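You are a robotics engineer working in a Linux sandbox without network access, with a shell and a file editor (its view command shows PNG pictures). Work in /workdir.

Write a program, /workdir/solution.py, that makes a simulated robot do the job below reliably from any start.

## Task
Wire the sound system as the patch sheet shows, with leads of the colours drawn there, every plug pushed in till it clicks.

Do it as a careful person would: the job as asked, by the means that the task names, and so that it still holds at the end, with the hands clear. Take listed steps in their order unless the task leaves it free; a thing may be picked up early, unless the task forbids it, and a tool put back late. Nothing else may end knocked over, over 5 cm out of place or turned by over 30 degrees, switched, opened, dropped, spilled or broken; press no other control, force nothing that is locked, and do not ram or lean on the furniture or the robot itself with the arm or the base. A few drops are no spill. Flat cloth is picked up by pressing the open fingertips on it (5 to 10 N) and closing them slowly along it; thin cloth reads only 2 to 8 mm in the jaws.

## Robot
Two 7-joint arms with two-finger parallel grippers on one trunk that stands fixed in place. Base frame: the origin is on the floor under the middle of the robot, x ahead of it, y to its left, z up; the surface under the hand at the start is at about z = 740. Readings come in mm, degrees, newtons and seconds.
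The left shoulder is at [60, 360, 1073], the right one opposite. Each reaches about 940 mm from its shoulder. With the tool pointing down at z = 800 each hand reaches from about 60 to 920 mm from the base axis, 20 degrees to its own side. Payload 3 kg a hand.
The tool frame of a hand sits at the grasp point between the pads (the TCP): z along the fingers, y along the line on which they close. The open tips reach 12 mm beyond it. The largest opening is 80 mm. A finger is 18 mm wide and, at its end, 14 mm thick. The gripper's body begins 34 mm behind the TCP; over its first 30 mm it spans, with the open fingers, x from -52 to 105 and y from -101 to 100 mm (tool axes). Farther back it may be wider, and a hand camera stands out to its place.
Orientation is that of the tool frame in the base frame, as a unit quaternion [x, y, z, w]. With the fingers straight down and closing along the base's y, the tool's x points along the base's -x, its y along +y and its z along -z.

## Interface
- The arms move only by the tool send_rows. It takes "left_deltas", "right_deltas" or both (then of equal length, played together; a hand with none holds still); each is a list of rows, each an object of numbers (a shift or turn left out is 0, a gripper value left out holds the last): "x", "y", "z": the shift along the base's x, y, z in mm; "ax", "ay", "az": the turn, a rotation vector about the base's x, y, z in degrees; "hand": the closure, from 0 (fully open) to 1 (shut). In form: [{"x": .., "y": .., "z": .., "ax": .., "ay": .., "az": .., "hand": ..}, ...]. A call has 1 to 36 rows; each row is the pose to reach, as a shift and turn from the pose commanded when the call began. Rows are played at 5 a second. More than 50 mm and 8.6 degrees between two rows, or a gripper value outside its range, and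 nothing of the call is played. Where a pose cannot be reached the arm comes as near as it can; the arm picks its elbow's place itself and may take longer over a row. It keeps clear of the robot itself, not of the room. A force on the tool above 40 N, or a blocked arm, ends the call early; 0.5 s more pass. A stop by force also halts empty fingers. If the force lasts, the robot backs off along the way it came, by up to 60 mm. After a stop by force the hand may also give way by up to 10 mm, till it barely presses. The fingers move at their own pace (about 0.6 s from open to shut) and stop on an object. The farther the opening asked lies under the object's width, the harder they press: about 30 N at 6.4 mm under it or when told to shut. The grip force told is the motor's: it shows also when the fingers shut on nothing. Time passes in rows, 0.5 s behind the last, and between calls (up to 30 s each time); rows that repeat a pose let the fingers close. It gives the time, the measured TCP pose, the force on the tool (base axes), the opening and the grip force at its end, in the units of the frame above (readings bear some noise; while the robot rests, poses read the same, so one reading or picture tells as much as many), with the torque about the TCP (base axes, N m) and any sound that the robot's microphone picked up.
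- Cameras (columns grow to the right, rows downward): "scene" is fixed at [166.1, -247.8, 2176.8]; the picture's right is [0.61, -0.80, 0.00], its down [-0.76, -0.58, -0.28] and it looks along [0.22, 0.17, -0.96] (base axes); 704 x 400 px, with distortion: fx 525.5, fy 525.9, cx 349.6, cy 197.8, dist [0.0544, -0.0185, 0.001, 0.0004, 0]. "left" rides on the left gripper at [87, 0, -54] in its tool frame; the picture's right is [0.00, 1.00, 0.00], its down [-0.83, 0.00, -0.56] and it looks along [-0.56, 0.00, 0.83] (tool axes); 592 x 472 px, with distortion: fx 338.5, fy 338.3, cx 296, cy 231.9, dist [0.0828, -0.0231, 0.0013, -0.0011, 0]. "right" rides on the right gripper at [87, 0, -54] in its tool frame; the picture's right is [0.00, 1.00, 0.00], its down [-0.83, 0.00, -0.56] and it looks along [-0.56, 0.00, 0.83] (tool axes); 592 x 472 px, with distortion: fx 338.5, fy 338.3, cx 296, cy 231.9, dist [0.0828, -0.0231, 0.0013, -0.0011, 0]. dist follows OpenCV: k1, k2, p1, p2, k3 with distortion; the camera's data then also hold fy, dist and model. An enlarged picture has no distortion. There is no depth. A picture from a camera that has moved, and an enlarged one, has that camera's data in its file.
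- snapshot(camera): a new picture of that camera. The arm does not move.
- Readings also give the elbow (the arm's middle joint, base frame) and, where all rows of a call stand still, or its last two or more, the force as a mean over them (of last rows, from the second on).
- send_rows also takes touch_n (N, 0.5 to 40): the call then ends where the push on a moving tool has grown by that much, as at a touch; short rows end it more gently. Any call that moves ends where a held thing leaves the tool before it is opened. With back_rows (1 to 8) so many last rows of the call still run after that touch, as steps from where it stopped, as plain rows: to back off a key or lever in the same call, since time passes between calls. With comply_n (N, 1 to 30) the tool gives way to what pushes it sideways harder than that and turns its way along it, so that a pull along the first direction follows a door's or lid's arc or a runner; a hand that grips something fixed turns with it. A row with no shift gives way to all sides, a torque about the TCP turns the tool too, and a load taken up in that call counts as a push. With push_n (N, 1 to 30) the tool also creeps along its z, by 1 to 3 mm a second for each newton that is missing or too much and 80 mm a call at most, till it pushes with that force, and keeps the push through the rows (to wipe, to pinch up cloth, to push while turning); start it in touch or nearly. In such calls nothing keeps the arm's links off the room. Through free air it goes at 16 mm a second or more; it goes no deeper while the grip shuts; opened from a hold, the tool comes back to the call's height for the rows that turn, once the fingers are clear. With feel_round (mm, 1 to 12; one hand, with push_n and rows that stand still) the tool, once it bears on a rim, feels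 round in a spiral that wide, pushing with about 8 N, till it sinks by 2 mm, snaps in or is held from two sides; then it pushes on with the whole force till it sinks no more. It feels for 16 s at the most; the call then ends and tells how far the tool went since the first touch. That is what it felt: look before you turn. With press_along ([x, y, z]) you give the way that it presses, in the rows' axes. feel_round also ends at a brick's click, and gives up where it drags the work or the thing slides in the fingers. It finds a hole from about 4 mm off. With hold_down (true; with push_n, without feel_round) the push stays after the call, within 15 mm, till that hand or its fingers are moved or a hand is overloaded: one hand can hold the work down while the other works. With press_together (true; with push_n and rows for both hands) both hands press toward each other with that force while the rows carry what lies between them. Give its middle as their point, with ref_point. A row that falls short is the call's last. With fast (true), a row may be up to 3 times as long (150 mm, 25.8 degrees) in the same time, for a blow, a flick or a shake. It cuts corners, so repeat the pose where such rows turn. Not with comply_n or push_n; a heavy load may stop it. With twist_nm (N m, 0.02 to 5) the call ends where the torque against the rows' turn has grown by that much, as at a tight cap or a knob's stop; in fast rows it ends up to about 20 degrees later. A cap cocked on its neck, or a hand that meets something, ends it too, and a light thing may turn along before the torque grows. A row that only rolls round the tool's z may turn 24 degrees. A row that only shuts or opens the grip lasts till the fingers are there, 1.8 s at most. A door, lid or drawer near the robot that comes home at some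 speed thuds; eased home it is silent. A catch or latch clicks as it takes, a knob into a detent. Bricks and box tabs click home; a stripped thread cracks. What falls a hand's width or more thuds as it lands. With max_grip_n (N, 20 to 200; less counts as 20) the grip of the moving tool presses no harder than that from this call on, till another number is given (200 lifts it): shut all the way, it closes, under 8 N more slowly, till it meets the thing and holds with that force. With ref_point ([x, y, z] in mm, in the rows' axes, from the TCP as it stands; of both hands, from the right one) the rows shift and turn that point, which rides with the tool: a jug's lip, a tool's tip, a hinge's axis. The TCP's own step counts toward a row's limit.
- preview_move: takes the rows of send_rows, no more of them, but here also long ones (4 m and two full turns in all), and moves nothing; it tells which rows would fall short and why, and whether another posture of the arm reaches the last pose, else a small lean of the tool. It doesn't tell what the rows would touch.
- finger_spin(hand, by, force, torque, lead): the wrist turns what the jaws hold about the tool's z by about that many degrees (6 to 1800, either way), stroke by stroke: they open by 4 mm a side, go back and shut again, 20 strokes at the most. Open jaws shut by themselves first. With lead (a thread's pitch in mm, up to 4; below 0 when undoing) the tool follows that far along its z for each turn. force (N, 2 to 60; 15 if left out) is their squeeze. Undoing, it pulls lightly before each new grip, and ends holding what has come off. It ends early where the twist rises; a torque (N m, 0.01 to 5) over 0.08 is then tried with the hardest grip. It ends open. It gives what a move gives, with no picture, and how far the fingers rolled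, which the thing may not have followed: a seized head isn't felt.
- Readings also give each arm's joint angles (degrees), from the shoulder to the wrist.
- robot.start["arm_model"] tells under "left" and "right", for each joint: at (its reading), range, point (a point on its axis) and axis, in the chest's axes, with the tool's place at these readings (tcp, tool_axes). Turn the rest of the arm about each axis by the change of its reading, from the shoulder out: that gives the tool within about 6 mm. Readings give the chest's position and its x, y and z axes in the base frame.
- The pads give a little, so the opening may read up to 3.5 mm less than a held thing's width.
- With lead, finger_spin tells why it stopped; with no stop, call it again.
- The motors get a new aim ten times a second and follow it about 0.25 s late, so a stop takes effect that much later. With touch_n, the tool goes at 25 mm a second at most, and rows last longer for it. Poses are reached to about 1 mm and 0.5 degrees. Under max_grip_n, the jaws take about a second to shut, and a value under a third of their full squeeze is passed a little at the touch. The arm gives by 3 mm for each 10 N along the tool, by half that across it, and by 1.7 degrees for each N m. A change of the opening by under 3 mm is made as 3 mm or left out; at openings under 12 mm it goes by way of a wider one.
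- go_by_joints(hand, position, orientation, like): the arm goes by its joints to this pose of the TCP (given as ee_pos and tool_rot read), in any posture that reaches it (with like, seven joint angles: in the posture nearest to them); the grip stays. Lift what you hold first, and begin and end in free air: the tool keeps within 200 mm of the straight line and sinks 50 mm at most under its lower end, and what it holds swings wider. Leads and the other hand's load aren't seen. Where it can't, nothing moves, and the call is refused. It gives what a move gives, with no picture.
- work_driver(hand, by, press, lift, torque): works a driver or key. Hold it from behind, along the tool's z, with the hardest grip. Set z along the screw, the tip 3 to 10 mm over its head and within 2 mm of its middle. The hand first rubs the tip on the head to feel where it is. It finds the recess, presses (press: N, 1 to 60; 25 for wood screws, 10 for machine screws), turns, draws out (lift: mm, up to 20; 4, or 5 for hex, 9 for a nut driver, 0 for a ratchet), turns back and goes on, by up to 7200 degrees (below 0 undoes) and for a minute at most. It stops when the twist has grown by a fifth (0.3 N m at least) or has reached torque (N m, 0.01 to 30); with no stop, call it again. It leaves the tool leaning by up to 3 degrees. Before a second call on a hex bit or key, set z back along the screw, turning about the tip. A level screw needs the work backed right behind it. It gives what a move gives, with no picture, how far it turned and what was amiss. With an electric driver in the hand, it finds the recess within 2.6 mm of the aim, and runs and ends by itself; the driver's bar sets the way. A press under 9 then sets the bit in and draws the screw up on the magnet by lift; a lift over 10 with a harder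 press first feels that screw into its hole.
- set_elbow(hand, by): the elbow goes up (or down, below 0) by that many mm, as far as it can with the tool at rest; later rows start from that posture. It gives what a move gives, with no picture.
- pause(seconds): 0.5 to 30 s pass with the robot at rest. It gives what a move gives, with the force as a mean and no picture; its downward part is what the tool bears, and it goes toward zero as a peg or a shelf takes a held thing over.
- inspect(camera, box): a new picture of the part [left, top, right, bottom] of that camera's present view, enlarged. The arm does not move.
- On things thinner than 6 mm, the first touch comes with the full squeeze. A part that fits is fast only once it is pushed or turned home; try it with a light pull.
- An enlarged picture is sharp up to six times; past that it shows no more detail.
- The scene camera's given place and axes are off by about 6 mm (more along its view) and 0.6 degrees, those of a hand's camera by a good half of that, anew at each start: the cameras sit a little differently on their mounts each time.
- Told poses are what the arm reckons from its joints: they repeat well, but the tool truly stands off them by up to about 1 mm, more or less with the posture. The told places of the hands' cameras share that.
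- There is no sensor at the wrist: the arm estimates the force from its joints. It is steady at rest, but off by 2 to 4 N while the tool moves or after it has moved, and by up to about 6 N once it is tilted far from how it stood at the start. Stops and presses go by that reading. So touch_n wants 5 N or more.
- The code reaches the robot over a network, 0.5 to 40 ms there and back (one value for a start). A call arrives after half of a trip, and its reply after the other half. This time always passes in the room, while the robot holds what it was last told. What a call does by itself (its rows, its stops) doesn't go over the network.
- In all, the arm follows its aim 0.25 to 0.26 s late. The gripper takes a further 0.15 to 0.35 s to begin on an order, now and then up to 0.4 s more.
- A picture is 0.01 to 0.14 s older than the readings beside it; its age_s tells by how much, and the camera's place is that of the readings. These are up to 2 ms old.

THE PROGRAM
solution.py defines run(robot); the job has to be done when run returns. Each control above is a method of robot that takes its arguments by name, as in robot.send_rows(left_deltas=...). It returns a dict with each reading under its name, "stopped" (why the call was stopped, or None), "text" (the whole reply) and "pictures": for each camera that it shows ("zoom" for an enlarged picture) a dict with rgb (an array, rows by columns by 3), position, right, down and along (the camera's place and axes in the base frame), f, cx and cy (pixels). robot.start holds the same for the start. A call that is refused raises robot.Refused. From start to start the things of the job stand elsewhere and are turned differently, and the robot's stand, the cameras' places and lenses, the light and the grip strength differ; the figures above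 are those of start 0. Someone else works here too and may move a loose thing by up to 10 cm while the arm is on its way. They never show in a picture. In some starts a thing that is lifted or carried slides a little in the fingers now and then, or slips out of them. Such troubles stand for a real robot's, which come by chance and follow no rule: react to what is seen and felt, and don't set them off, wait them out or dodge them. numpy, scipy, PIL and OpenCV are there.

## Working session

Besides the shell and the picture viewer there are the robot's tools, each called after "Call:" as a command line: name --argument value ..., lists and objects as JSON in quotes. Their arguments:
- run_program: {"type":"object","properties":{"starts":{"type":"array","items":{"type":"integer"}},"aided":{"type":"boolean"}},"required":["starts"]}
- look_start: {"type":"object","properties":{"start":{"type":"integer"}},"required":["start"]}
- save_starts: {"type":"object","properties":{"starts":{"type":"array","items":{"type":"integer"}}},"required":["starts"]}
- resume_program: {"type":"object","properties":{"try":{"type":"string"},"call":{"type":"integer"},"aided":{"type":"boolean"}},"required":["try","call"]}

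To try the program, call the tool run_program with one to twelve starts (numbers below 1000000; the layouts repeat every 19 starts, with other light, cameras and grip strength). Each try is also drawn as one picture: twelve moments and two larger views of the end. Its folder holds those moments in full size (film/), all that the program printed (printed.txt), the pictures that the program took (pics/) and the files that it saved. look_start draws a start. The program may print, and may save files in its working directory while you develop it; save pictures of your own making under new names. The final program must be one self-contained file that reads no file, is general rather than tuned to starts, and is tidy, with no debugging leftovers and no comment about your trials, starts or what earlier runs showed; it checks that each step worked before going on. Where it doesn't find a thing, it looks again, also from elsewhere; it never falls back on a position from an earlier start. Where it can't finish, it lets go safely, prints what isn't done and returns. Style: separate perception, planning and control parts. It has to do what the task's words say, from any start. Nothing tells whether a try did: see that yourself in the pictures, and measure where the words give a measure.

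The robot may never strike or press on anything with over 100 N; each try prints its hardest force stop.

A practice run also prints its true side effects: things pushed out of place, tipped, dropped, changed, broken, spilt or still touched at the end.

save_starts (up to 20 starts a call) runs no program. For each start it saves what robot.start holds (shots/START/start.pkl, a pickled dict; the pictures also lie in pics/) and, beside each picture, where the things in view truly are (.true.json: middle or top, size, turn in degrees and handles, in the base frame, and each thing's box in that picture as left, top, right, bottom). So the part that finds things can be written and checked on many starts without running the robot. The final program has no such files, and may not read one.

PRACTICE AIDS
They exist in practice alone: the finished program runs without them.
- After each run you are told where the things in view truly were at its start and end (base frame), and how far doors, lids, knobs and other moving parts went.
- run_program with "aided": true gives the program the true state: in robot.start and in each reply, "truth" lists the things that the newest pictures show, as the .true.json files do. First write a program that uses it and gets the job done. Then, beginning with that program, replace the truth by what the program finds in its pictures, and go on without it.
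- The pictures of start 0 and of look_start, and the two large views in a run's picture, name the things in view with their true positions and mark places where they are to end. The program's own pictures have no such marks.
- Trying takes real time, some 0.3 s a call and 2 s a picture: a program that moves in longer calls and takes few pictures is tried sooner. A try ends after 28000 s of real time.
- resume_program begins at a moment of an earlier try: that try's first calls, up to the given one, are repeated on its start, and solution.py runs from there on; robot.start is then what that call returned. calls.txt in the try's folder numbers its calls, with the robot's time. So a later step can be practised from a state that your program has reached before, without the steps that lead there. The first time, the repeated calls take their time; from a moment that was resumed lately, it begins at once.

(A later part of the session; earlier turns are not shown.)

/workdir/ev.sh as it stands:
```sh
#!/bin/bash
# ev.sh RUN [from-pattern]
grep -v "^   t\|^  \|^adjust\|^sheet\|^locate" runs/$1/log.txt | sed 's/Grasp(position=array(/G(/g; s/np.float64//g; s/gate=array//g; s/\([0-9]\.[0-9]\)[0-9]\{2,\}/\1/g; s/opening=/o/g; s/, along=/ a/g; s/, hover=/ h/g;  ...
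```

Call:
run_program --starts '[95,96,97,98,99,100,101,102,103,104,105,106]'

```text
start 95: the program ran to its end; ended at 502 s after 317 calls; force stops 0; side effects: none; picture: runs/013_start95/film.png
truly, at the start (base frame, mm): jack lead middle [399.0, 239.0, 745.0]; jack plug middle [544.0, 281.0, 748.0], turned -86.0 degrees; jack plug middle [530.0, 215.0, 748.0], turned -82.0 degrees; jack lead middle [378.0, 160.0, 745.0]; jack plug middle [510.0, 167.0, 748.0], turned -104.0 degrees; jack plug middle [517.0, 103.0, 748.0], turned -102.0 degrees; jack lead middle [444.0, -84.0, 743.0]; jack plug middle [554.0, 11.0, 748.0], turned -61.0 degrees; jack plug middle [580.0, -52.0, 748.0], turned -64.0 degrees; jack lead middle [419.0, -157.0, 746.0]; jack plug middle [553.0, -115.0, 748.0], turned -88.0 degrees; jack plug middle [562.0, -182.0, 748.0], turned -87.0 degrees; jack lead middle [350.0, -220.0, 745.0]; jack plug middle [492.0, -235.0, 748.0], turned -106.0 degrees; jack plug middle [469.0, -298.0, 748.0], turned -111.0 degrees; jack lead middle [428.0, -460.0, 743.0]
truly, at the end (base frame, mm): jack lead middle [499.0, 187.0, 764.0]; jack plug middle [634.0, 250.0, 786.0], turned -90.0 degrees; jack plug middle [634.0, 128.0, 786.0], turned -90.0 degrees; jack lead middle [499.0, 142.0, 766.0]; jack plug middle [634.0, 205.0, 787.0], turned -90.0 degrees; jack plug middle [634.0, 83.0, 786.0], turned -90.0 degrees; jack lead middle [526.0, -85.0, 769.0]; jack plug middle [634.0, -7.0, 786.0], turned -90.0 degrees; jack plug middle [634.0, -219.0, 786.0], turned -90.0 degrees; jack lead middle [535.0, -77.0, 769.0]; jack plug middle [634.0, 37.0, 786.0], turned -90.0 degrees; jack plug middle [634.0, -174.0, 786.0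], turned -91.0 degrees; jack lead middle [536.0, -212.0, 773.0]; jack plug middle [634.0, -52.0, 786.0], turned -90.0 degrees; jack plug middle [634.0, -390.0, 786.0], turned -90.0 degrees; jack lead middle [535.0, -265.0, 773.0]
All leads are wired.
SUMMARY {'STEP': 12, 'SCAN': 12, 'FETCH': 0, 'MISSED': 0, 'PUSH': 12, 'snap': 12, 'RESEAT': 0} real 1127

start 96: the program ran to its end; ended at 514 s after 320 calls; force stops 0; side effects: none; picture: runs/013_start96/film.png
truly, at the start (base frame, mm): jack lead middle [287.0, 398.0, 743.0]; jack plug middle [433.0, 378.0, 748.0], turned -109.0 degrees; jack plug middle [402.0, 332.0, 748.0], turned -104.0 degrees; jack lead middle [345.0, 232.0, 743.0]; jack plug middle [484.0, 274.0, 748.0], turned -82.0 degrees; jack plug middle [483.0, 207.0, 748.0], turned -88.0 degrees; jack lead middle [341.0, 72.0, 743.0]; jack plug middle [463.0, 146.0, 748.0], turned -73.0 degrees; jack plug middle [483.0, 81.0, 748.0], turned -73.0 degrees; jack lead middle [334.0, -42.0, 743.0]; jack plug middle [475.0, -22.0, 748.0], turned -96.0 degrees; jack plug middle [469.0, -90.0, 748.0], turned -96.0 degrees; jack lead middle [368.0, -165.0, 743.0]; jack plug middle [508.0, -137.0, 748.0], turned -93.0 degrees; jack plug middle [505.0, -205.0, 748.0], turned -93.0 degrees; jack lead middle [392.0, -297.0, 743.0]
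truly, at the end (base frame, mm): jack lead middle [449.0, 286.0, 765.0]; jack plug middle [584.0, 350.0, 786.0], turned -90.0 degrees; jack plug middle [584.0, 228.0, 786.0], turned -90.0 degrees; jack lead middle [449.0, 245.0, 764.0]; jack plug middle [584.0, 305.0, 786.0], turned -90.0 degrees; jack plug middle [584.0, 183.0, 786.0], turned -90.0 degrees; jack lead middle [456.0, 31.0, 765.0]; jack plug middle [584.0, 138.0, 786.0], turned -90.0 degrees; jack plug middle [584.0, -75.0, 786.0], turned -90.0 degrees; jack lead middle [457.0, -13.0, 763.0]; jack plug middle [584.0, 93.0, 786.0], turned -90.0 degrees; jack plug middle [584.0, -120.0, 786.0], turned -90.0 degrees; jack lead middle [484.0, -121.0, 773.0]; jack plug middle [584.0, 47.0, 786.0], turned -90.0 degrees; jack plug middle [584.0, -290.0, 786.0], turned -90.0 degrees; jack lead middle [485.0, -166.0, 771.0]
All leads are wired.
SUMMARY {'STEP': 12, 'SCAN': 12, 'FETCH': 0, 'MISSED': 0, 'PUSH': 12, 'snap': 12, 'RESEAT': 0} real 1169

start 97: the program ran to its end; ended at 701 s after 438 calls; force stops 0; side effects: none; picture: runs/013_start97/film.png
truly, at the start (base frame, mm): jack lead middle [429.0, 434.0, 745.0]; jack plug middle [572.0, 467.0, 748.0], turned -89.0 degrees; jack plug middle [562.0, 404.0, 748.0], turned -87.0 degrees; jack lead middle [472.0, 353.0, 745.0]; jack plug middle [611.0, 357.0, 748.0], turned -104.0 degrees; jack plug middle [603.0, 289.0, 748.0], turned -101.0 degrees; jack lead middle [467.0, 227.0, 743.0]; jack plug middle [608.0, 204.0, 748.0], turned -113.0 degrees; jack plug middle [581.0, 141.0, 748.0], turned -113.0 degrees; jack lead middle [471.0, 58.0, 743.0]; jack plug middle [610.0, 29.0, 748.0], turned -116.0 degrees; jack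 plug middle [581.0, -33.0, 748.0], turned -116.0 degrees; jack lead middle [422.0, -118.0, 743.0]; jack plug middle [561.0, -82.0, 748.0], turned -89.0 degrees; jack plug middle [561.0, -150.0, 748.0], turned -89.0 degrees; jack lead middle [438.0, -303.0, 743.0]
truly, at the end (base frame, mm): jack lead middle [549.0, 331.0, 768.0]; jack plug middle [684.0, 400.0, 786.0], turned -90.0 degrees; jack plug middle [684.0, 278.0, 786.0], turned -90.0 degrees; jack lead middle [559.0, 271.0, 766.0]; jack plug middle [684.0, 355.0, 786.0], turned -90.0 degrees; jack plug middle [684.0, 233.0, 786.0], turned -90.0 degrees; jack lead middle [557.0, 39.0, 764.0]; jack plug middle [684.0, 143.0, 786.0], turned -90.0 degrees; jack plug middle [684.0, -69.0, 786.0], turned -90.0 degrees; jack lead middle [557.0, 82.0, 763.0]; jack plug middle [684.0, 188.0, 786.0], turned -90.0 degrees; jack plug middle [684.0, -24.0, 786.0], turned -90.0 degrees; jack lead middle [584.0, -70.0, 771.0]; jack plug middle [684.0, 98.0, 786.0], turned -90.0 degrees; jack plug middle [683.0, -240.0, 786.0], turned -90.0 degrees; jack lead middle [584.0, -116.0, 773.0]
All leads are wired.
SUMMARY {'STEP': 20, 'SCAN': 20, 'FETCH': 7, 'MISSED': 0, 'PUSH': 13, 'snap': 13, 'RESEAT': 1} real 1430

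start 98: the program ran to its end; ended at 651 s after 421 calls; force stops 1, the hardest at 40 N; side effects: none; picture: runs/013_start98/film.png
truly, at the start (base frame, mm): jack lead middle [383.0, 365.0, 743.0]; jack plug middle [522.0, 392.0, 748.0], turned -93.0 degrees; jack plug middle [519.0, 324.0, 748.0], turned -93.0 degrees; jack lead middle [351.0, 130.0, 744.0]; jack plug middle [455.0, 226.0, 748.0], turned -61.0 degrees; jack plug middle [489.0, 167.0, 748.0], turned -61.0 degrees; jack lead middle [336.0, 86.0, 744.0]; jack plug middle [476.0, 117.0, 748.0], turned -87.0 degrees; jack plug middle [472.0, 49.0, 748.0], turned -92.0 degrees; jack lead middle [303.0, -105.0, 743.0]; jack plug middle [422.0, -27.0, 748.0], turned -70.0 degrees; jack plug middle [445.0, -91.0, 748.0], turned -70.0 degrees; jack lead middle [385.0, -191.0, 743.0]; jack plug middle [524.0, -161.0, 748.0], turned -92.0 degrees; jack plug middle [522.0, -229.0, 748.0], turned -92.0 degrees; jack plug middle [513.0, -334.0, 748.0], turned -114.0 degrees
truly, at the end (base frame, mm): jack lead middle [449.0, 240.0, 765.0]; jack plug middle [584.0, 300.0, 786.0], turned -90.0 degrees; jack plug middle [584.0, 178.0, 786.0], turned -90.0 degrees; jack lead middle [449.0, 192.0, 764.0]; jack plug middle [584.0, 255.0, 786.0], turned -90.0 degrees; jack plug middle [584.0, 133.0, 786.0], turned -90.0 degrees; jack lead middle [459.0, -54.0, 763.0]; jack plug middle [584.0, 43.0, 786.0], turned -90.0 degrees; jack plug middle [584.0, -170.0, 786.0], turned -90.0 degrees; jack lead middle [457.0, -18.0, 763.0]; jack plug middle [584.0, 88.0, 786.0], turned -90.0 degrees; jack plug middle [584.0, -125.0, 786.0], turned -90.0 degrees; jack lead middle [486.0,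 -174.0, 771.0]; jack plug middle [584.0, -2.0, 786.0], turned -90.0 degrees; jack plug middle [581.0, -345.0, 786.0], turned -88.0 degrees; jack lead middle [487.0, -220.0, 772.0]
Not done: socket 2 of unit 4 may not have its plug home; socket 3 of unit 4 may not have its plug home
SUMMARY {'STEP': 14, 'SCAN': 17, 'FETCH': 2, 'MISSED': 0, 'PUSH': 12, 'snap': 12, 'RESEAT': 0} real 1385

start 99: the program ran to its end; ended at 677 s after 403 calls; force stops 0; side effects: none; picture: runs/013_start99/film.png
truly, at the start (base frame, mm): jack lead middle [389.0, 439.0, 743.0]; jack plug middle [531.0, 428.0, 748.0], turned -108.0 degrees; jack plug middle [510.0, 363.0, 748.0], turned -108.0 degrees; jack lead middle [358.0, 330.0, 743.0]; jack plug middle [491.0, 279.0, 748.0], turned -125.0 degrees; jack plug middle [452.0, 223.0, 748.0], turned -125.0 degrees; jack lead middle [337.0, 137.0, 745.0]; jack plug middle [477.0, 134.0, 748.0], turned -104.0 degrees; jack plug middle [465.0, 70.0, 748.0], turned -107.0 degrees; jack lead middle [396.0, 46.0, 743.0]; jack plug middle [529.0, -2.0, 748.0], turned -124.0 degrees; jack plug middle [494.0, -59.0, 748.0], turned -125.0 degrees; jack lead middle [339.0, -203.0, 745.0]; jack plug middle [452.0, -132.0, 748.0], turned -76.0 degrees; jack plug middle [492.0, -206.0, 748.0], turned -82.0 degrees; jack lead middle [315.0, -233.0, 744.0]
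truly, at the end (base frame, mm): jack lead middle [449.0, 287.0, 765.0]; jack plug middle [584.0, 350.0, 787.0], turned -90.0 degrees; jack plug middle [584.0, 228.0, 786.0], turned -90.0 degrees; jack lead middle [449.0, 245.0, 764.0]; jack plug middle [584.0, 305.0, 786.0], turned -90.0 degrees; jack plug middle [584.0, 183.0, 786.0], turned -90.0 degrees; jack lead middle [456.0, 31.0, 765.0]; jack plug middle [584.0, 137.0, 786.0], turned -90.0 degrees; jack plug middle [584.0, -75.0, 786.0], turned -90.0 degrees; jack lead middle [461.0, -2.0, 761.0]; jack plug middle [584.0, 92.0, 786.0], turned -90.0 degrees; jack plug middle [584.0, -120.0, 786.0], turned -89.0 degrees; jack lead middle [484.0, -118.0, 778.0]; jack plug middle [584.0, 47.0, 786.0], turned -89.0 degrees; jack plug middle [584.0, -291.0, 786.0], turned -90.0 degrees; jack lead middle [484.0, -165.0, 773.0]
All leads are wired.
SUMMARY {'STEP': 16, 'SCAN': 25, 'FETCH': 4, 'MISSED': 0, 'PUSH': 12, 'snap': 12, 'RESEAT': 0} real 1402

start 100: the program ran to its end; ended at 520 s after 325 calls; force stops 0; side effects: none; picture: runs/013_start100/film.png
truly, at the start (base frame, mm): jack lead middle [391.0, 347.0, 743.0]; jack plug middle [508.0, 427.0, 748.0], turned -69.0 degrees; jack plug middle [532.0, 364.0, 748.0], turned -69.0 degrees; jack lead middle [439.0, 210.0, 743.0]; jack plug middle [551.0, 298.0, 748.0], turned -66.0 degrees; jack plug middle [578.0, 236.0, 748.0], turned -65.0 degrees; jack lead middle [414.0, 61.0, 747.0]; jack plug middle [532.0, 137.0, 748.0], turned 131.0 degrees; jack plug middle [539.0, 82.0, 750.0], turned 89.0 degrees; jack lead middle [433.0, -5.0, 743.0]; jack plug middle [570.0, 34.0, 748.0], turned -86.0 degrees; jack plug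 middle [573.0, -35.0, 748.0], turned -93.0 degrees; jack lead middle [364.0, -130.0, 743.0]; jack plug middle [495.0, -86.0, 748.0], turned -85.0 degrees; jack plug middle [508.0, -156.0, 748.0], turned -89.0 degrees; jack lead middle [345.0, -244.0, 743.0]
truly, at the end (base frame, mm): jack lead middle [500.0, 307.0, 766.0]; jack plug middle [634.0, 359.0, 787.0], turned -90.0 degrees; jack plug middle [634.0, 233.0, 786.0], turned -90.0 degrees; jack lead middle [501.0, 324.0, 764.0]; jack plug middle [634.0, 404.0, 786.0], turned -90.0 degrees; jack plug middle [634.0, 278.0, 786.0], turned -90.0 degrees; jack lead middle [509.0, 48.0, 767.0]; jack plug middle [634.0, -69.0, 786.0], turned 89.0 degrees; jack plug middle [634.0, 143.0, 786.0], turned 90.0 degrees; jack lead middle [507.0, 71.0, 766.0]; jack plug middle [634.0, 188.0, 786.0], turned -90.0 degrees; jack plug middle [634.0, -24.0, 786.0], turned -90.0 degrees; jack lead middle [533.0, -73.0, 777.0]; jack plug middle [634.0, 97.0, 786.0], turned -90.0 degrees; jack plug middle [630.0, -248.0, 787.0], turned -93.0 degrees; jack lead middle [533.0, -118.0, 775.0]
All leads are wired.
SUMMARY {'STEP': 12, 'SCAN': 16, 'FETCH': 0, 'MISSED': 0, 'PUSH': 12, 'snap': 12, 'RESEAT': 0} real 1183

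start 101: the program crashed; ended at 1801 s after 1234 calls; force stops 0; side effects: pa mixer was pushed out of place; pa splitter was pushed out of place; picture: runs/013_start101/film.png
truly, at the start (base frame, mm): jack lead middle [284.0, 192.0, 743.0]; jack plug middle [424.0, 217.0, 748.0], turned -94.0 degrees; jack plug middle [420.0, 149.0, 748.0], turned -94.0 degrees; jack lead middle [393.0, 94.0, 743.0]; jack plug middle [529.0, 135.0, 748.0], turned -84.0 degrees; jack plug middle [533.0, 74.0, 748.0], turned -85.0 degrees; jack lead middle [365.0, 30.0, 745.0]; jack plug middle [511.0, 7.0, 748.0], turned -105.0 degrees; jack plug middle [477.0, -44.0, 748.0], turned -108.0 degrees; jack lead middle [329.0, -99.0, 743.0]; jack plug middle [472.0, -101.0, 748.0], turned -105.0 degrees; jack plug middle [454.0, -167.0, 748.0], turned -105.0 degrees; jack lead middle [332.0, -258.0, 743.0]; jack plug middle [474.0, -242.0, 748.0], turned -98.0 degrees; jack plug middle [464.0, -310.0, 748.0], turned -98.0 degrees; jack lead middle [363.0, -379.0, 743.0]
truly, at the end (base frame, mm): jack lead middle [262.0, -337.0, 685.0]; jack plug middle [368.0, -249.0, 798.0], turned -5.0 degrees; jack lead middle [344.0, -346.0, 802.0]; jack plug middle [277.0, -218.0, 749.0], turned 9.0 degrees; jack plug middle [323.0, -246.0, 798.0], turned -5.0 degrees; jack lead middle [322.0, -61.0, 743.0]; jack lead middle [320.0, -136.0, 743.0]; jack lead middle [331.0, -256.0, 743.0]; jack plug middle [468.0, -261.0, 748.0], turned -108.0 degrees; jack plug middle [464.0, -310.0, 748.0], turned -99.0 degrees; jack lead middle [363.0, -379.0, 743.0]; jack plug middle [505.0, -369.0, 748.0], turned -100.0 degrees; jack plug middle [493.0, -436.0, 748.0],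 turned -100.0 degrees; active crossover middle [443.0, -173.0, 797.0], turned -5.0 degrees; rack mixer middle [273.0, -14.0, 786.0], turned 41.0 degrees; top amplifier middle [666.0, -221.0, 784.0], turned -90.0 degrees
Traceback (most recent call last):
  File "solution.py", line 1668, in run
    undone = job.run()
  File "solution.py", line 1649, in run
    self.wire(colour)
    ~~~~~~~~~^^^^^^^^
  File "solution.py", line 1626, in wire
    self.step(colour, stuck)
    ~~~~~~~~~^^^^^^^^^^^^^^^
  File "solution.py", line 1603, in step
    for lead, label, anchor in self.choices(colour, stuck):
                               ~~~~~~~~~~~~^^^^^^^^^^^^^^^
  File "solution.py", line 1591, in choices
    leads, begun = self.scan(colour, len(links), list(missing))
                   ~~~~~~~~~^^^^^^^^^^^^^^^^^^^^^^^^^^^^^^^^^^^
  File "solution.py", line 1389, in scan
    certainty, leads = sort_out(table, list(anchors.values()), loose[:2 * count + 1], count, before)
                       ~~~~~~~~^^^^^^^^^^^^^^^^^^^^^^^^^^^^^^^^^^^^^^^^^^^^^^^^^^^^^^^^^^^^^^^^^^^^^
  File "solution.py", line 868, in sort_out
    options = [leads for leads in pairings(anchors + loose, trace_leads(table, anchors, loose), count)
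                                                            ~~~~~~~~~~~^^^^^^^^^^^^^^^^^^^^^^^
  File "solution.py", line 827, in trace_leads
    yaw = yaw_of(path[-1] - path[-3])
                            ~~~~^^^^
IndexError: index -3 is out of bounds for axis 0 with size 2

start 102: the program ran to its end; ended at 528 s after 325 calls; force stops 0; side effects: none; picture: runs/013_start102/film.png
truly, at the start (base frame, mm): jack lead middle [327.0, 319.0, 743.0]; jack plug middle [469.0, 306.0, 748.0], turned -109.0 degrees; jack plug middle [447.0, 242.0, 748.0], turned -109.0 degrees; jack lead middle [348.0, 88.0, 745.0]; jack plug middle [467.0, 170.0, 748.0], turned -66.0 degrees; jack plug middle [484.0, 113.0, 748.0], turned -66.0 degrees; jack lead middle [375.0, 18.0, 745.0]; jack plug middle [514.0, 52.0, 748.0], turned -86.0 degrees; jack plug middle [513.0, -4.0, 748.0], turned -88.0 degrees; jack lead middle [377.0, -118.0, 743.0]; jack plug middle [517.0, -91.0, 748.0], turned -93.0 degrees; jack plug middle [514.0, -159.0, 748.0], turned -93.0 degrees; jack lead middle [304.0, -318.0, 743.0]; jack plug middle [418.0, -232.0, 748.0], turned -67.0 degrees; jack plug middle [445.0, -294.0, 748.0], turned -67.0 degrees; jack lead middle [339.0, -418.0, 743.0]
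truly, at the end (base frame, mm): jack lead middle [516.0, 108.0, 786.0]; jack plug middle [584.0, 250.0, 786.0], turned -89.0 degrees; jack plug middle [584.0, 127.0, 786.0], turned -89.0 degrees; jack lead middle [449.0, 145.0, 764.0]; jack plug middle [584.0, 205.0, 786.0], turned -90.0 degrees; jack plug middle [584.0, 83.0, 786.0], turned -90.0 degrees; jack lead middle [461.0, -94.0, 763.0]; jack plug middle [582.0, -7.0, 787.0], turned -91.0 degrees; jack plug middle [584.0, -219.0, 786.0], turned -90.0 degrees; jack lead middle [458.0, -74.0, 761.0]; jack plug middle [584.0, 38.0, 786.0], turned -90.0 degrees; jack plug middle [584.0, -174.0, 786.0], turned -90.0 degrees; jack lead middle [484.0, -222.0, 774.0]; jack plug middle [584.0, -52.0, 786.0], turned -90.0 degrees; jack plug middle [584.0, -390.0, 787.0], turned -90.0 degrees; jack lead middle [485.0, -266.0, 772.0]
All leads are wired.
SUMMARY {'STEP': 12, 'SCAN': 12, 'FETCH': 0, 'MISSED': 0, 'PUSH': 12, 'snap': 11, 'RESEAT': 0} real 1195

start 103: the program ran to its end; ended at 506 s after 318 calls; force stops 0; side effects: none; picture: runs/013_start103/film.png
truly, at the start (base frame, mm): jack lead middle [319.0, 367.0, 743.0]; jack plug middle [452.0, 315.0, 748.0], turned -125.0 degrees; jack plug middle [412.0, 259.0, 748.0], turned -125.0 degrees; jack lead middle [356.0, 156.0, 743.0]; jack plug middle [494.0, 189.0, 748.0], turned -90.0 degrees; jack plug middle [494.0, 121.0, 748.0], turned -90.0 degrees; jack lead middle [381.0, 43.0, 743.0]; jack plug middle [522.0, 64.0, 748.0], turned -95.0 degrees; jack plug middle [516.0, -4.0, 748.0], turned -95.0 degrees; jack lead middle [376.0, -80.0, 743.0]; jack plug middle [518.0, -72.0, 748.0], turned -101.0 degrees; jack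 plug middle [505.0, -139.0, 748.0], turned -101.0 degrees; jack lead middle [336.0, -179.0, 743.0]; jack plug middle [476.0, -202.0, 748.0], turned -113.0 degrees; jack plug middle [450.0, -264.0, 748.0], turned -113.0 degrees; jack lead middle [344.0, -405.0, 743.0]
truly, at the end (base frame, mm): jack lead middle [445.0, 232.0, 765.0]; jack plug middle [577.0, 304.0, 786.0], turned -84.0 degrees; jack plug middle [584.0, 178.0, 786.0], turned -90.0 degrees; jack lead middle [448.0, 190.0, 764.0]; jack plug middle [581.0, 259.0, 786.0], turned -85.0 degrees; jack plug middle [584.0, 133.0, 786.0], turned -90.0 degrees; jack lead middle [457.0, -52.0, 765.0]; jack plug middle [584.0, 43.0, 786.0], turned -90.0 degrees; jack plug middle [584.0, -169.0, 786.0], turned -91.0 degrees; jack lead middle [458.0, -30.0, 765.0]; jack plug middle [584.0, 88.0, 786.0], turned -90.0 degrees; jack plug middle [584.0, -124.0, 786.0], turned -90.0 degrees; jack lead middle [483.0, -171.0, 774.0]; jack plug middle [584.0, -3.0, 786.0], turned -89.0 degrees; jack plug middle [583.0, -340.0, 787.0], turned -90.0 degrees; jack lead middle [484.0, -216.0, 772.0]
All leads are wired.
SUMMARY {'STEP': 12, 'SCAN': 12, 'FETCH': 0, 'MISSED': 0, 'PUSH': 12, 'snap': 12, 'RESEAT': 0} real 1104

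start 104: the program ran to its end; ended at 555 s after 341 calls; force stops 0; side effects: none; picture: runs/013_start104/film.png
truly, at the start (base frame, mm): jack lead middle [483.0, 349.0, 743.0]; jack plug middle [621.0, 384.0, 748.0], turned -89.0 degrees; jack plug middle [622.0, 316.0, 748.0], turned -89.0 degrees; jack lead middle [478.0, 151.0, 743.0]; jack plug middle [604.0, 216.0, 748.0], turned -77.0 degrees; jack plug middle [621.0, 149.0, 748.0], turned -78.0 degrees; jack lead middle [458.0, 95.0, 746.0]; jack plug middle [605.0, 90.0, 748.0], turned -99.0 degrees; jack plug middle [578.0, 31.0, 748.0], turned -103.0 degrees; jack lead middle [462.0, -29.0, 743.0]; jack plug middle [604.0, -37.0, 748.0], turned -107.0 degrees; jack plug middle [584.0, -102.0, 748.0], turned -107.0 degrees; jack lead middle [455.0, -268.0, 745.0]; jack plug middle [593.0, -212.0, 748.0], turned -79.0 degrees; jack plug middle [589.0, -278.0, 748.0], turned -79.0 degrees; jack lead middle [441.0, -348.0, 745.0]
truly, at the end (base frame, mm): jack lead middle [549.0, 241.0, 765.0]; jack plug middle [684.0, 308.0, 786.0], turned -90.0 degrees; jack plug middle [684.0, 178.0, 786.0], turned -90.0 degrees; jack lead middle [549.0, 197.0, 764.0]; jack plug middle [684.0, 263.0, 786.0], turned -90.0 degrees; jack plug middle [684.0, 133.0, 786.0], turned -90.0 degrees; jack lead middle [557.0, -29.0, 765.0]; jack plug middle [684.0, 88.0, 786.0], turned -90.0 degrees; jack plug middle [684.0, -124.0, 786.0], turned -90.0 degrees; jack lead middle [558.0, -52.0, 764.0]; jack plug middle [684.0, 43.0, 786.0], turned -90.0 degrees; jack plug middle [684.0, -169.0, 786.0], turned -91.0 degrees; jack lead middle [584.0, -171.0, 773.0]; jack plug middle [684.0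, -2.0, 786.0], turned -90.0 degrees; jack plug middle [684.0, -340.0, 786.0], turned -90.0 degrees; jack lead middle [587.0, -215.0, 775.0]
All leads are wired.
SUMMARY {'STEP': 13, 'SCAN': 17, 'FETCH': 1, 'MISSED': 0, 'PUSH': 12, 'snap': 12, 'RESEAT': 0} real 1225

start 105: the program ran to its end; ended at 550 s after 342 calls; force stops 0; side effects: none; picture: runs/013_start105/film.png
truly, at the start (base frame, mm): jack lead middle [292.0, 435.0, 743.0]; jack plug middle [424.0, 490.0, 748.0], turned -81.0 degrees; jack plug middle [434.0, 423.0, 748.0], turned -81.0 degrees; jack lead middle [344.0, 298.0, 743.0]; jack plug middle [478.0, 350.0, 748.0], turned -82.0 degrees; jack plug middle [484.0, 287.0, 748.0], turned -81.0 degrees; jack lead middle [364.0, 210.0, 743.0]; jack plug middle [502.0, 240.0, 748.0], turned -91.0 degrees; jack plug middle [503.0, 176.0, 748.0], turned -92.0 degrees; jack lead middle [355.0, 104.0, 743.0]; jack plug middle [495.0, 76.0, 748.0], turned -115.0 degrees; jack plug middle [466.0, 14.0, 748.0], turned -115.0 degrees; jack lead middle [359.0, -69.0, 745.0]; jack plug middle [506.0, -49.0, 748.0], turned -95.0 degrees; jack plug middle [488.0, -114.0, 748.0], turned -94.0 degrees; jack lead middle [320.0, -147.0, 745.0]
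truly, at the end (base frame, mm): jack lead middle [449.0, 358.0, 766.0]; jack plug middle [583.0, 415.0, 786.0], turned -88.0 degrees; jack plug middle [584.0, 283.0, 786.0], turned -90.0 degrees; jack lead middle [451.0, 376.0, 764.0]; jack plug middle [582.0, 460.0, 786.0], turned -88.0 degrees; jack plug middle [584.0, 327.0, 786.0], turned -90.0 degrees; jack lead middle [457.0, 97.0, 764.0]; jack plug middle [584.0, 192.0, 786.0], turned -90.0 degrees; jack plug middle [584.0, -20.0, 786.0], turned -91.0 degrees; jack lead middle [458.0, 119.0, 764.0]; jack plug middle [584.0, 237.0, 786.0], turned -90.0 degrees; jack plug middle [584.0, 25.0, 786.0], turned -90.0 degrees; jack lead middle [486.0, -26.0, 772.0]; jack plug middle [584.0, 147.0, 787.0], turned -89.0 degrees; jack plug middle [583.0, -191.0, 786.0], turned -90.0 degrees; jack lead middle [485.0, -62.0, 773.0]
All leads are wired.
SUMMARY {'STEP': 13, 'SCAN': 17, 'FETCH': 0, 'MISSED': 1, 'PUSH': 12, 'snap': 12, 'RESEAT': 0} real 1212

start 106: the program ran to its end; ended at 501 s after 319 calls; force stops 0; side effects: none; picture: runs/013_start106/film.png
truly, at the start (base frame, mm): jack lead middle [495.0, 441.0, 743.0]; jack plug middle [627.0, 387.0, 748.0], turned -126.0 degrees; jack plug middle [588.0, 332.0, 748.0], turned -126.0 degrees; jack lead middle [442.0, 204.0, 743.0]; jack plug middle [578.0, 247.0, 748.0], turned -86.0 degrees; jack plug middle [582.0, 179.0, 748.0], turned -86.0 degrees; jack lead middle [489.0, 108.0, 743.0]; jack plug middle [632.0, 108.0, 748.0], turned -104.0 degrees; jack plug middle [615.0, 42.0, 748.0], turned -104.0 degrees; jack lead middle [489.0, -88.0, 743.0]; jack plug middle [614.0, -19.0, 748.0], turned -75.0 degrees; jack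 plug middle [632.0, -85.0, 748.0], turned -75.0 degrees; jack lead middle [454.0, -328.0, 743.0]; jack plug middle [544.0, -217.0, 748.0], turned -53.0 degrees; jack plug middle [585.0, -271.0, 748.0], turned -53.0 degrees; jack lead middle [486.0, -451.0, 743.0]
truly, at the end (base frame, mm): jack lead middle [549.0, 239.0, 765.0]; jack plug middle [684.0, 300.0, 786.0], turned -90.0 degrees; jack plug middle [684.0, 178.0, 786.0], turned -90.0 degrees; jack lead middle [549.0, 200.0, 763.0]; jack plug middle [684.0, 255.0, 786.0], turned -90.0 degrees; jack plug middle [684.0, 133.0, 786.0], turned -90.0 degrees; jack lead middle [558.0, -32.0, 765.0]; jack plug middle [684.0, 88.0, 786.0], turned -90.0 degrees; jack plug middle [684.0, -124.0, 786.0], turned -90.0 degrees; jack lead middle [558.0, -55.0, 763.0]; jack plug middle [684.0, 43.0, 786.0], turned -90.0 degrees; jack plug middle [684.0, -169.0, 786.0], turned -91.0 degrees; jack lead middle [586.0, -175.0, 773.0]; jack plug middle [684.0, -2.0, 786.0], turned -90.0 degrees; jack plug middle [681.0, -348.0, 786.0], turned -90.0 degrees; jack lead middle [586.0, -219.0, 774.0]
All leads are wired.
SUMMARY {'STEP': 12, 'SCAN': 12, 'FETCH': 0, 'MISSED': 0, 'PUSH': 12, 'snap': 12, 'RESEAT': 0} real 1132
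```

```bash
cd /workdir && ./ev.sh 013_start101 200 | grep -v "^CLOSE\|^HELD\|^UNW" | cut -c1-190 | head -40; grep "^locate" runs/013_start101/log.txt | head -12
```

```text
SCAN 1 0 [] [(522, 73, 5, 1.78), (407, 150, -5, 1.74), (518, 134, 6, 1.74), (412, 218, -5, 1.71)] -> [([0, 2], 5.3, 420), ([3, 1], 2.7, 416)] 20.0
STEP 0 (0, 1) left [518. 134. 746.] 6 0.32 stuck 0
GRASP 0 True [0.  0.3 0. ] 0 1.75 0 G([516.48, 134.22, 754.5 ] y6.0 t12, o28 a-2 h0.0, ([0., 0., 0.]))
PUSH (0, 1) True True [18.4 -1.9  0.6] [-0.01 -0.77  0.3 ]
SCAN 4 0 [(0, 1)] [(576, 268, -1, 1.0), (525, 77, -25, 1.75), (411, 218, -5, 1.74), (408, 151, -5, 1.64)] -> [([1, 0], 2.2, 424), ([2, 3], 2.8, 416)] 20.0
STEP 0 (1, 0) left [525.  77. 746.] -25 0.12 stuck 0
GRASP 0 True [-1.3  0.1  0. ] 0 1.7 0 G([522.31,  77.55, 754.5 ] y-24.7 t12, o28 a-2 h0.0, ([0., 0., 0.]))
PUSH (1, 0) True True [ 4.   0.6 -0.1] [-0.01 -0.46  0.25]
SCAN 7 0 [] [(413, 218, -3, 1.75), (408, 151, -2, 1.5)] -> [([1, 0], 2.6, 416)] 20.0
STEP 0 (1, 1) right [408. 151. 746.] -2 0.65 stuck 0
GRASP 0 True [ 0. -1.  0.] -2 1.64 0 G([406.5 , 149.81, 754.5 ] y-4.0 t12, o28 a-2 h18.0, ([ 1.26, 17.96,  0.  ]))
PUSH (1, 1) True True [3.9 0.2 0.8] [-0.    0.08  0.4 ]
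SCAN 10 0 [(1, 1)] [(592, 76, 0, 1.0), (550, 290, 0, 1.25)] -> [([0, -1], 25.0, 328)] -27.1
SCAN 11 0 [(1, 1)] [(598, 88, 0, 1.0), (509, 6, 55, 1.11)] -> [([0, -1], 25.0, 12)] -23.3
SCAN 12 0 [(1, 1)] [(597, 64, 0, 1.0)] -> [([0, -1], 25.0, 12)] -10.0
SCAN 13 0 [(1, 1)] [(593, 103, 0, 1.0), (317, -285, 86, 1.11)] -> [([0, -1], 25.0, 12)] -23.5
SCAN 14 0 [(1, 1)] [(593, 49, 0, 1.0)] -> [([0, -1], 25.0, 12)] -10.0
STEP 0 (0, 2) right [535.  63. 746.] -180 0.97 stuck 0
GRASP inf False [0. 0. 0.] 0 0.0 None None
FETCH None
SCAN 16 0 [(1, 1)] [(592, 85, 0, 1.0)] -> [([0, -1], 25.0, 12)] -10.0
SCAN 17 0 [(1, 1)] [(598, 97, 0, 1.0), (277, -238, 95, 1.53)] -> [([0, 1], 30.0, 668)] 3.6
SCAN 18 0 [(1, 1)] [(598, 73, 0, 1.0)] -> [([0, -1], 25.0, 12)] -10.0
SCAN 19 0 [(1, 1)] [(594, 113, 0, 1.0), (369, -277, 81, 1.56), (317, -272, 87, 1.56)] -> [([0, 1], 30.0, 744)] 0.0
SCAN 20 0 [(1, 1)] [(593, 57, 0, 1.0)] -> [([0, -1], 25.0, 12)] -10.0
STEP 0 (0, 2) left [ 277. -238.  746.] 95 1.17 stuck 1
GRASP 100 True [0.7 5.2 0. ] 8 1.38 -28 G([ 278.61, -234.77,  754.5 ] y74.8 t12, o35 a-2 h18.0, ([23.16, -6.29,  0.  ]))
FETCH (G([ 286.18, -274.04,  763.  ] y-69.2 t4.0, o14.0 a-45.0 h0.0, ([0., 0., 0.])), 'to', array([ 346., -134.,  757.]), 'lift', 50, 'cost', 81)
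MISSED 14.1 [-0.4 -0.4 41.9]
SEATS {(0, 1): None, (1, 0): None, (1, 1): None}
SEATS {(0, 1): None, (1, 0): None, (1, 1): None}
SEATS {(0, 1): None, (1, 0): None, (1, 1): None}
SEATS {(0, 1): None, (1, 0): None, (1, 1): None}
SCAN 30 0 [(1, 1)] [(591, 100, 0, 1.0)] -> [([0, -1], 25.0, 12)] -10.0
SCAN 31 0 [(1, 1)] [(596, 112, 0, 1.0), (323, -272, 83, 1.57), (373, -276, 85, 1.54), (278, -231, 99, 1.47)] -> [([0, 1], 30.0, 962)] 0.6
SCAN 32 0 [(1, 1)] [(597, 88, 0, 1.0), (278, -237, 102, 1.53)] -> [([0, 1], 30.0, 480)] 3.6
SCAN 33 0 [(1, 1)] [(594, 129, 0, 1.0), (278, -231, 101, 1.65), (319, -248, 87, 1.44), (370, -252, 83, 1.42)] -> [([0, 1], 30.0, 956)] 4.4
SCAN 34 0 [(1, 1)] [(594, 73, 0, 1.0)] -> [([0, -1], 25.0, 12)] -10.0
STEP 0 (0, 2) right [ 278. -231.  746.] 101 1.15 stuck 2
GRASP inf True [ 1.3 -0.4  0. ] 0 1.48 None None
locate (0, 1) [0, 1, 2] [ 0.2 -0.1  0. ] -1.0
locate (1, 0) [0, 1, 2, 3] [-0.2 -0.   0. ] 0.1
locate (1, 1) [1, 2, 3, 4] [0.7 0.7 0. ] 0.1
locate (0, 1) [] [0. 0. 0.] -1.0
locate (0, 1) [] [0. 0. 0.] -1.0
locate (0, 1) [] [0. 0. 0.] -1.0
locate (0, 1) [] [0. 0. 0.] -1.0
locate (1, 0) [] [0. 0. 0.] 0.1
locate (1, 0) [] [0. 0. 0.] 0.1
locate (1, 0) [] [0. 0. 0.] 0.1
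locate (1, 0) [] [0. 0. 0.] 0.1
locate (1, 1) [] [0. 0. 0.] 0.1
```

View /workdir/runs/013_start101/film.png

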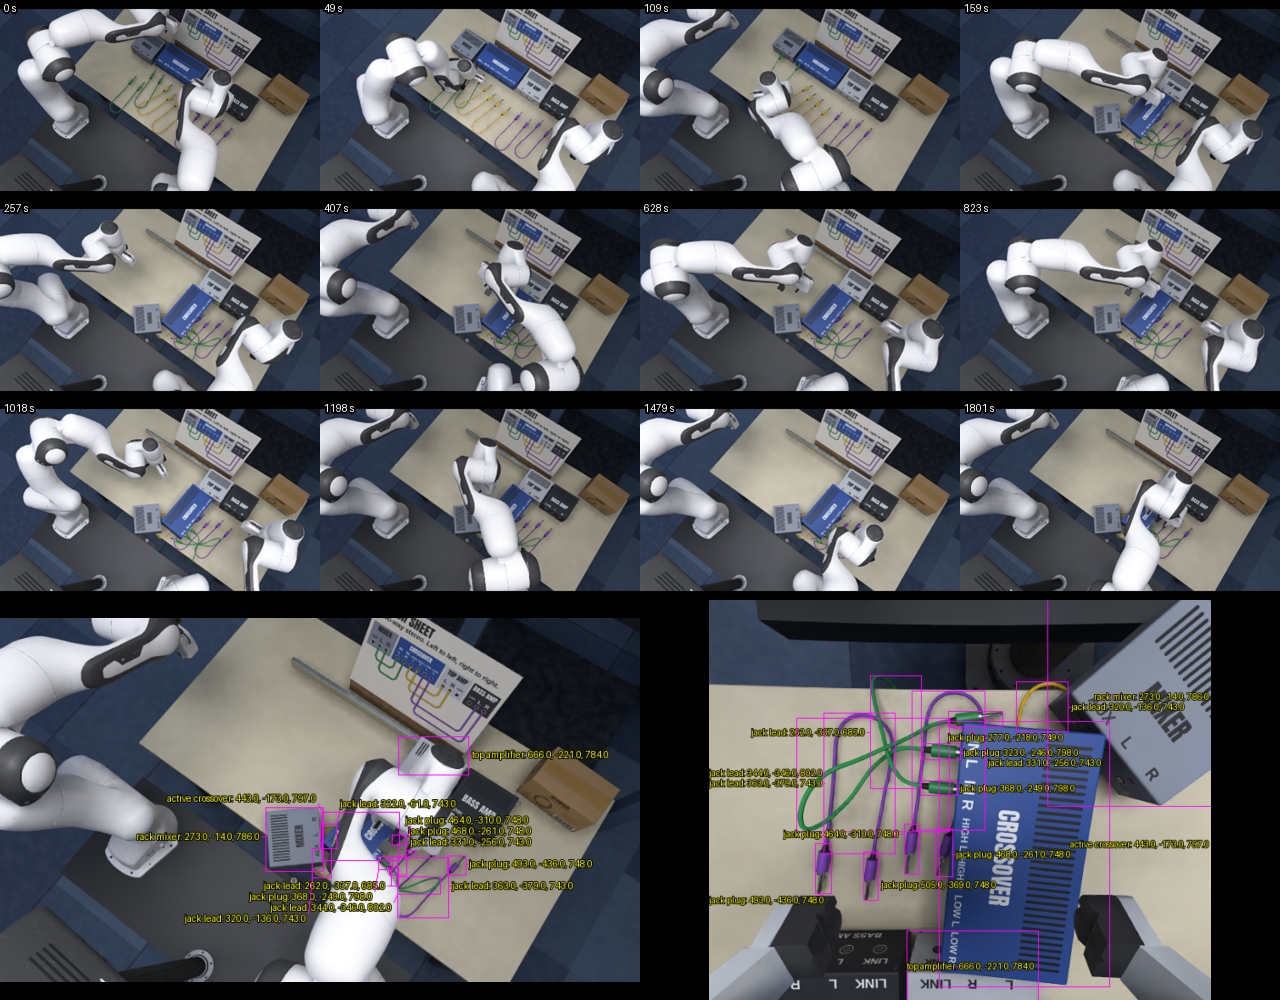

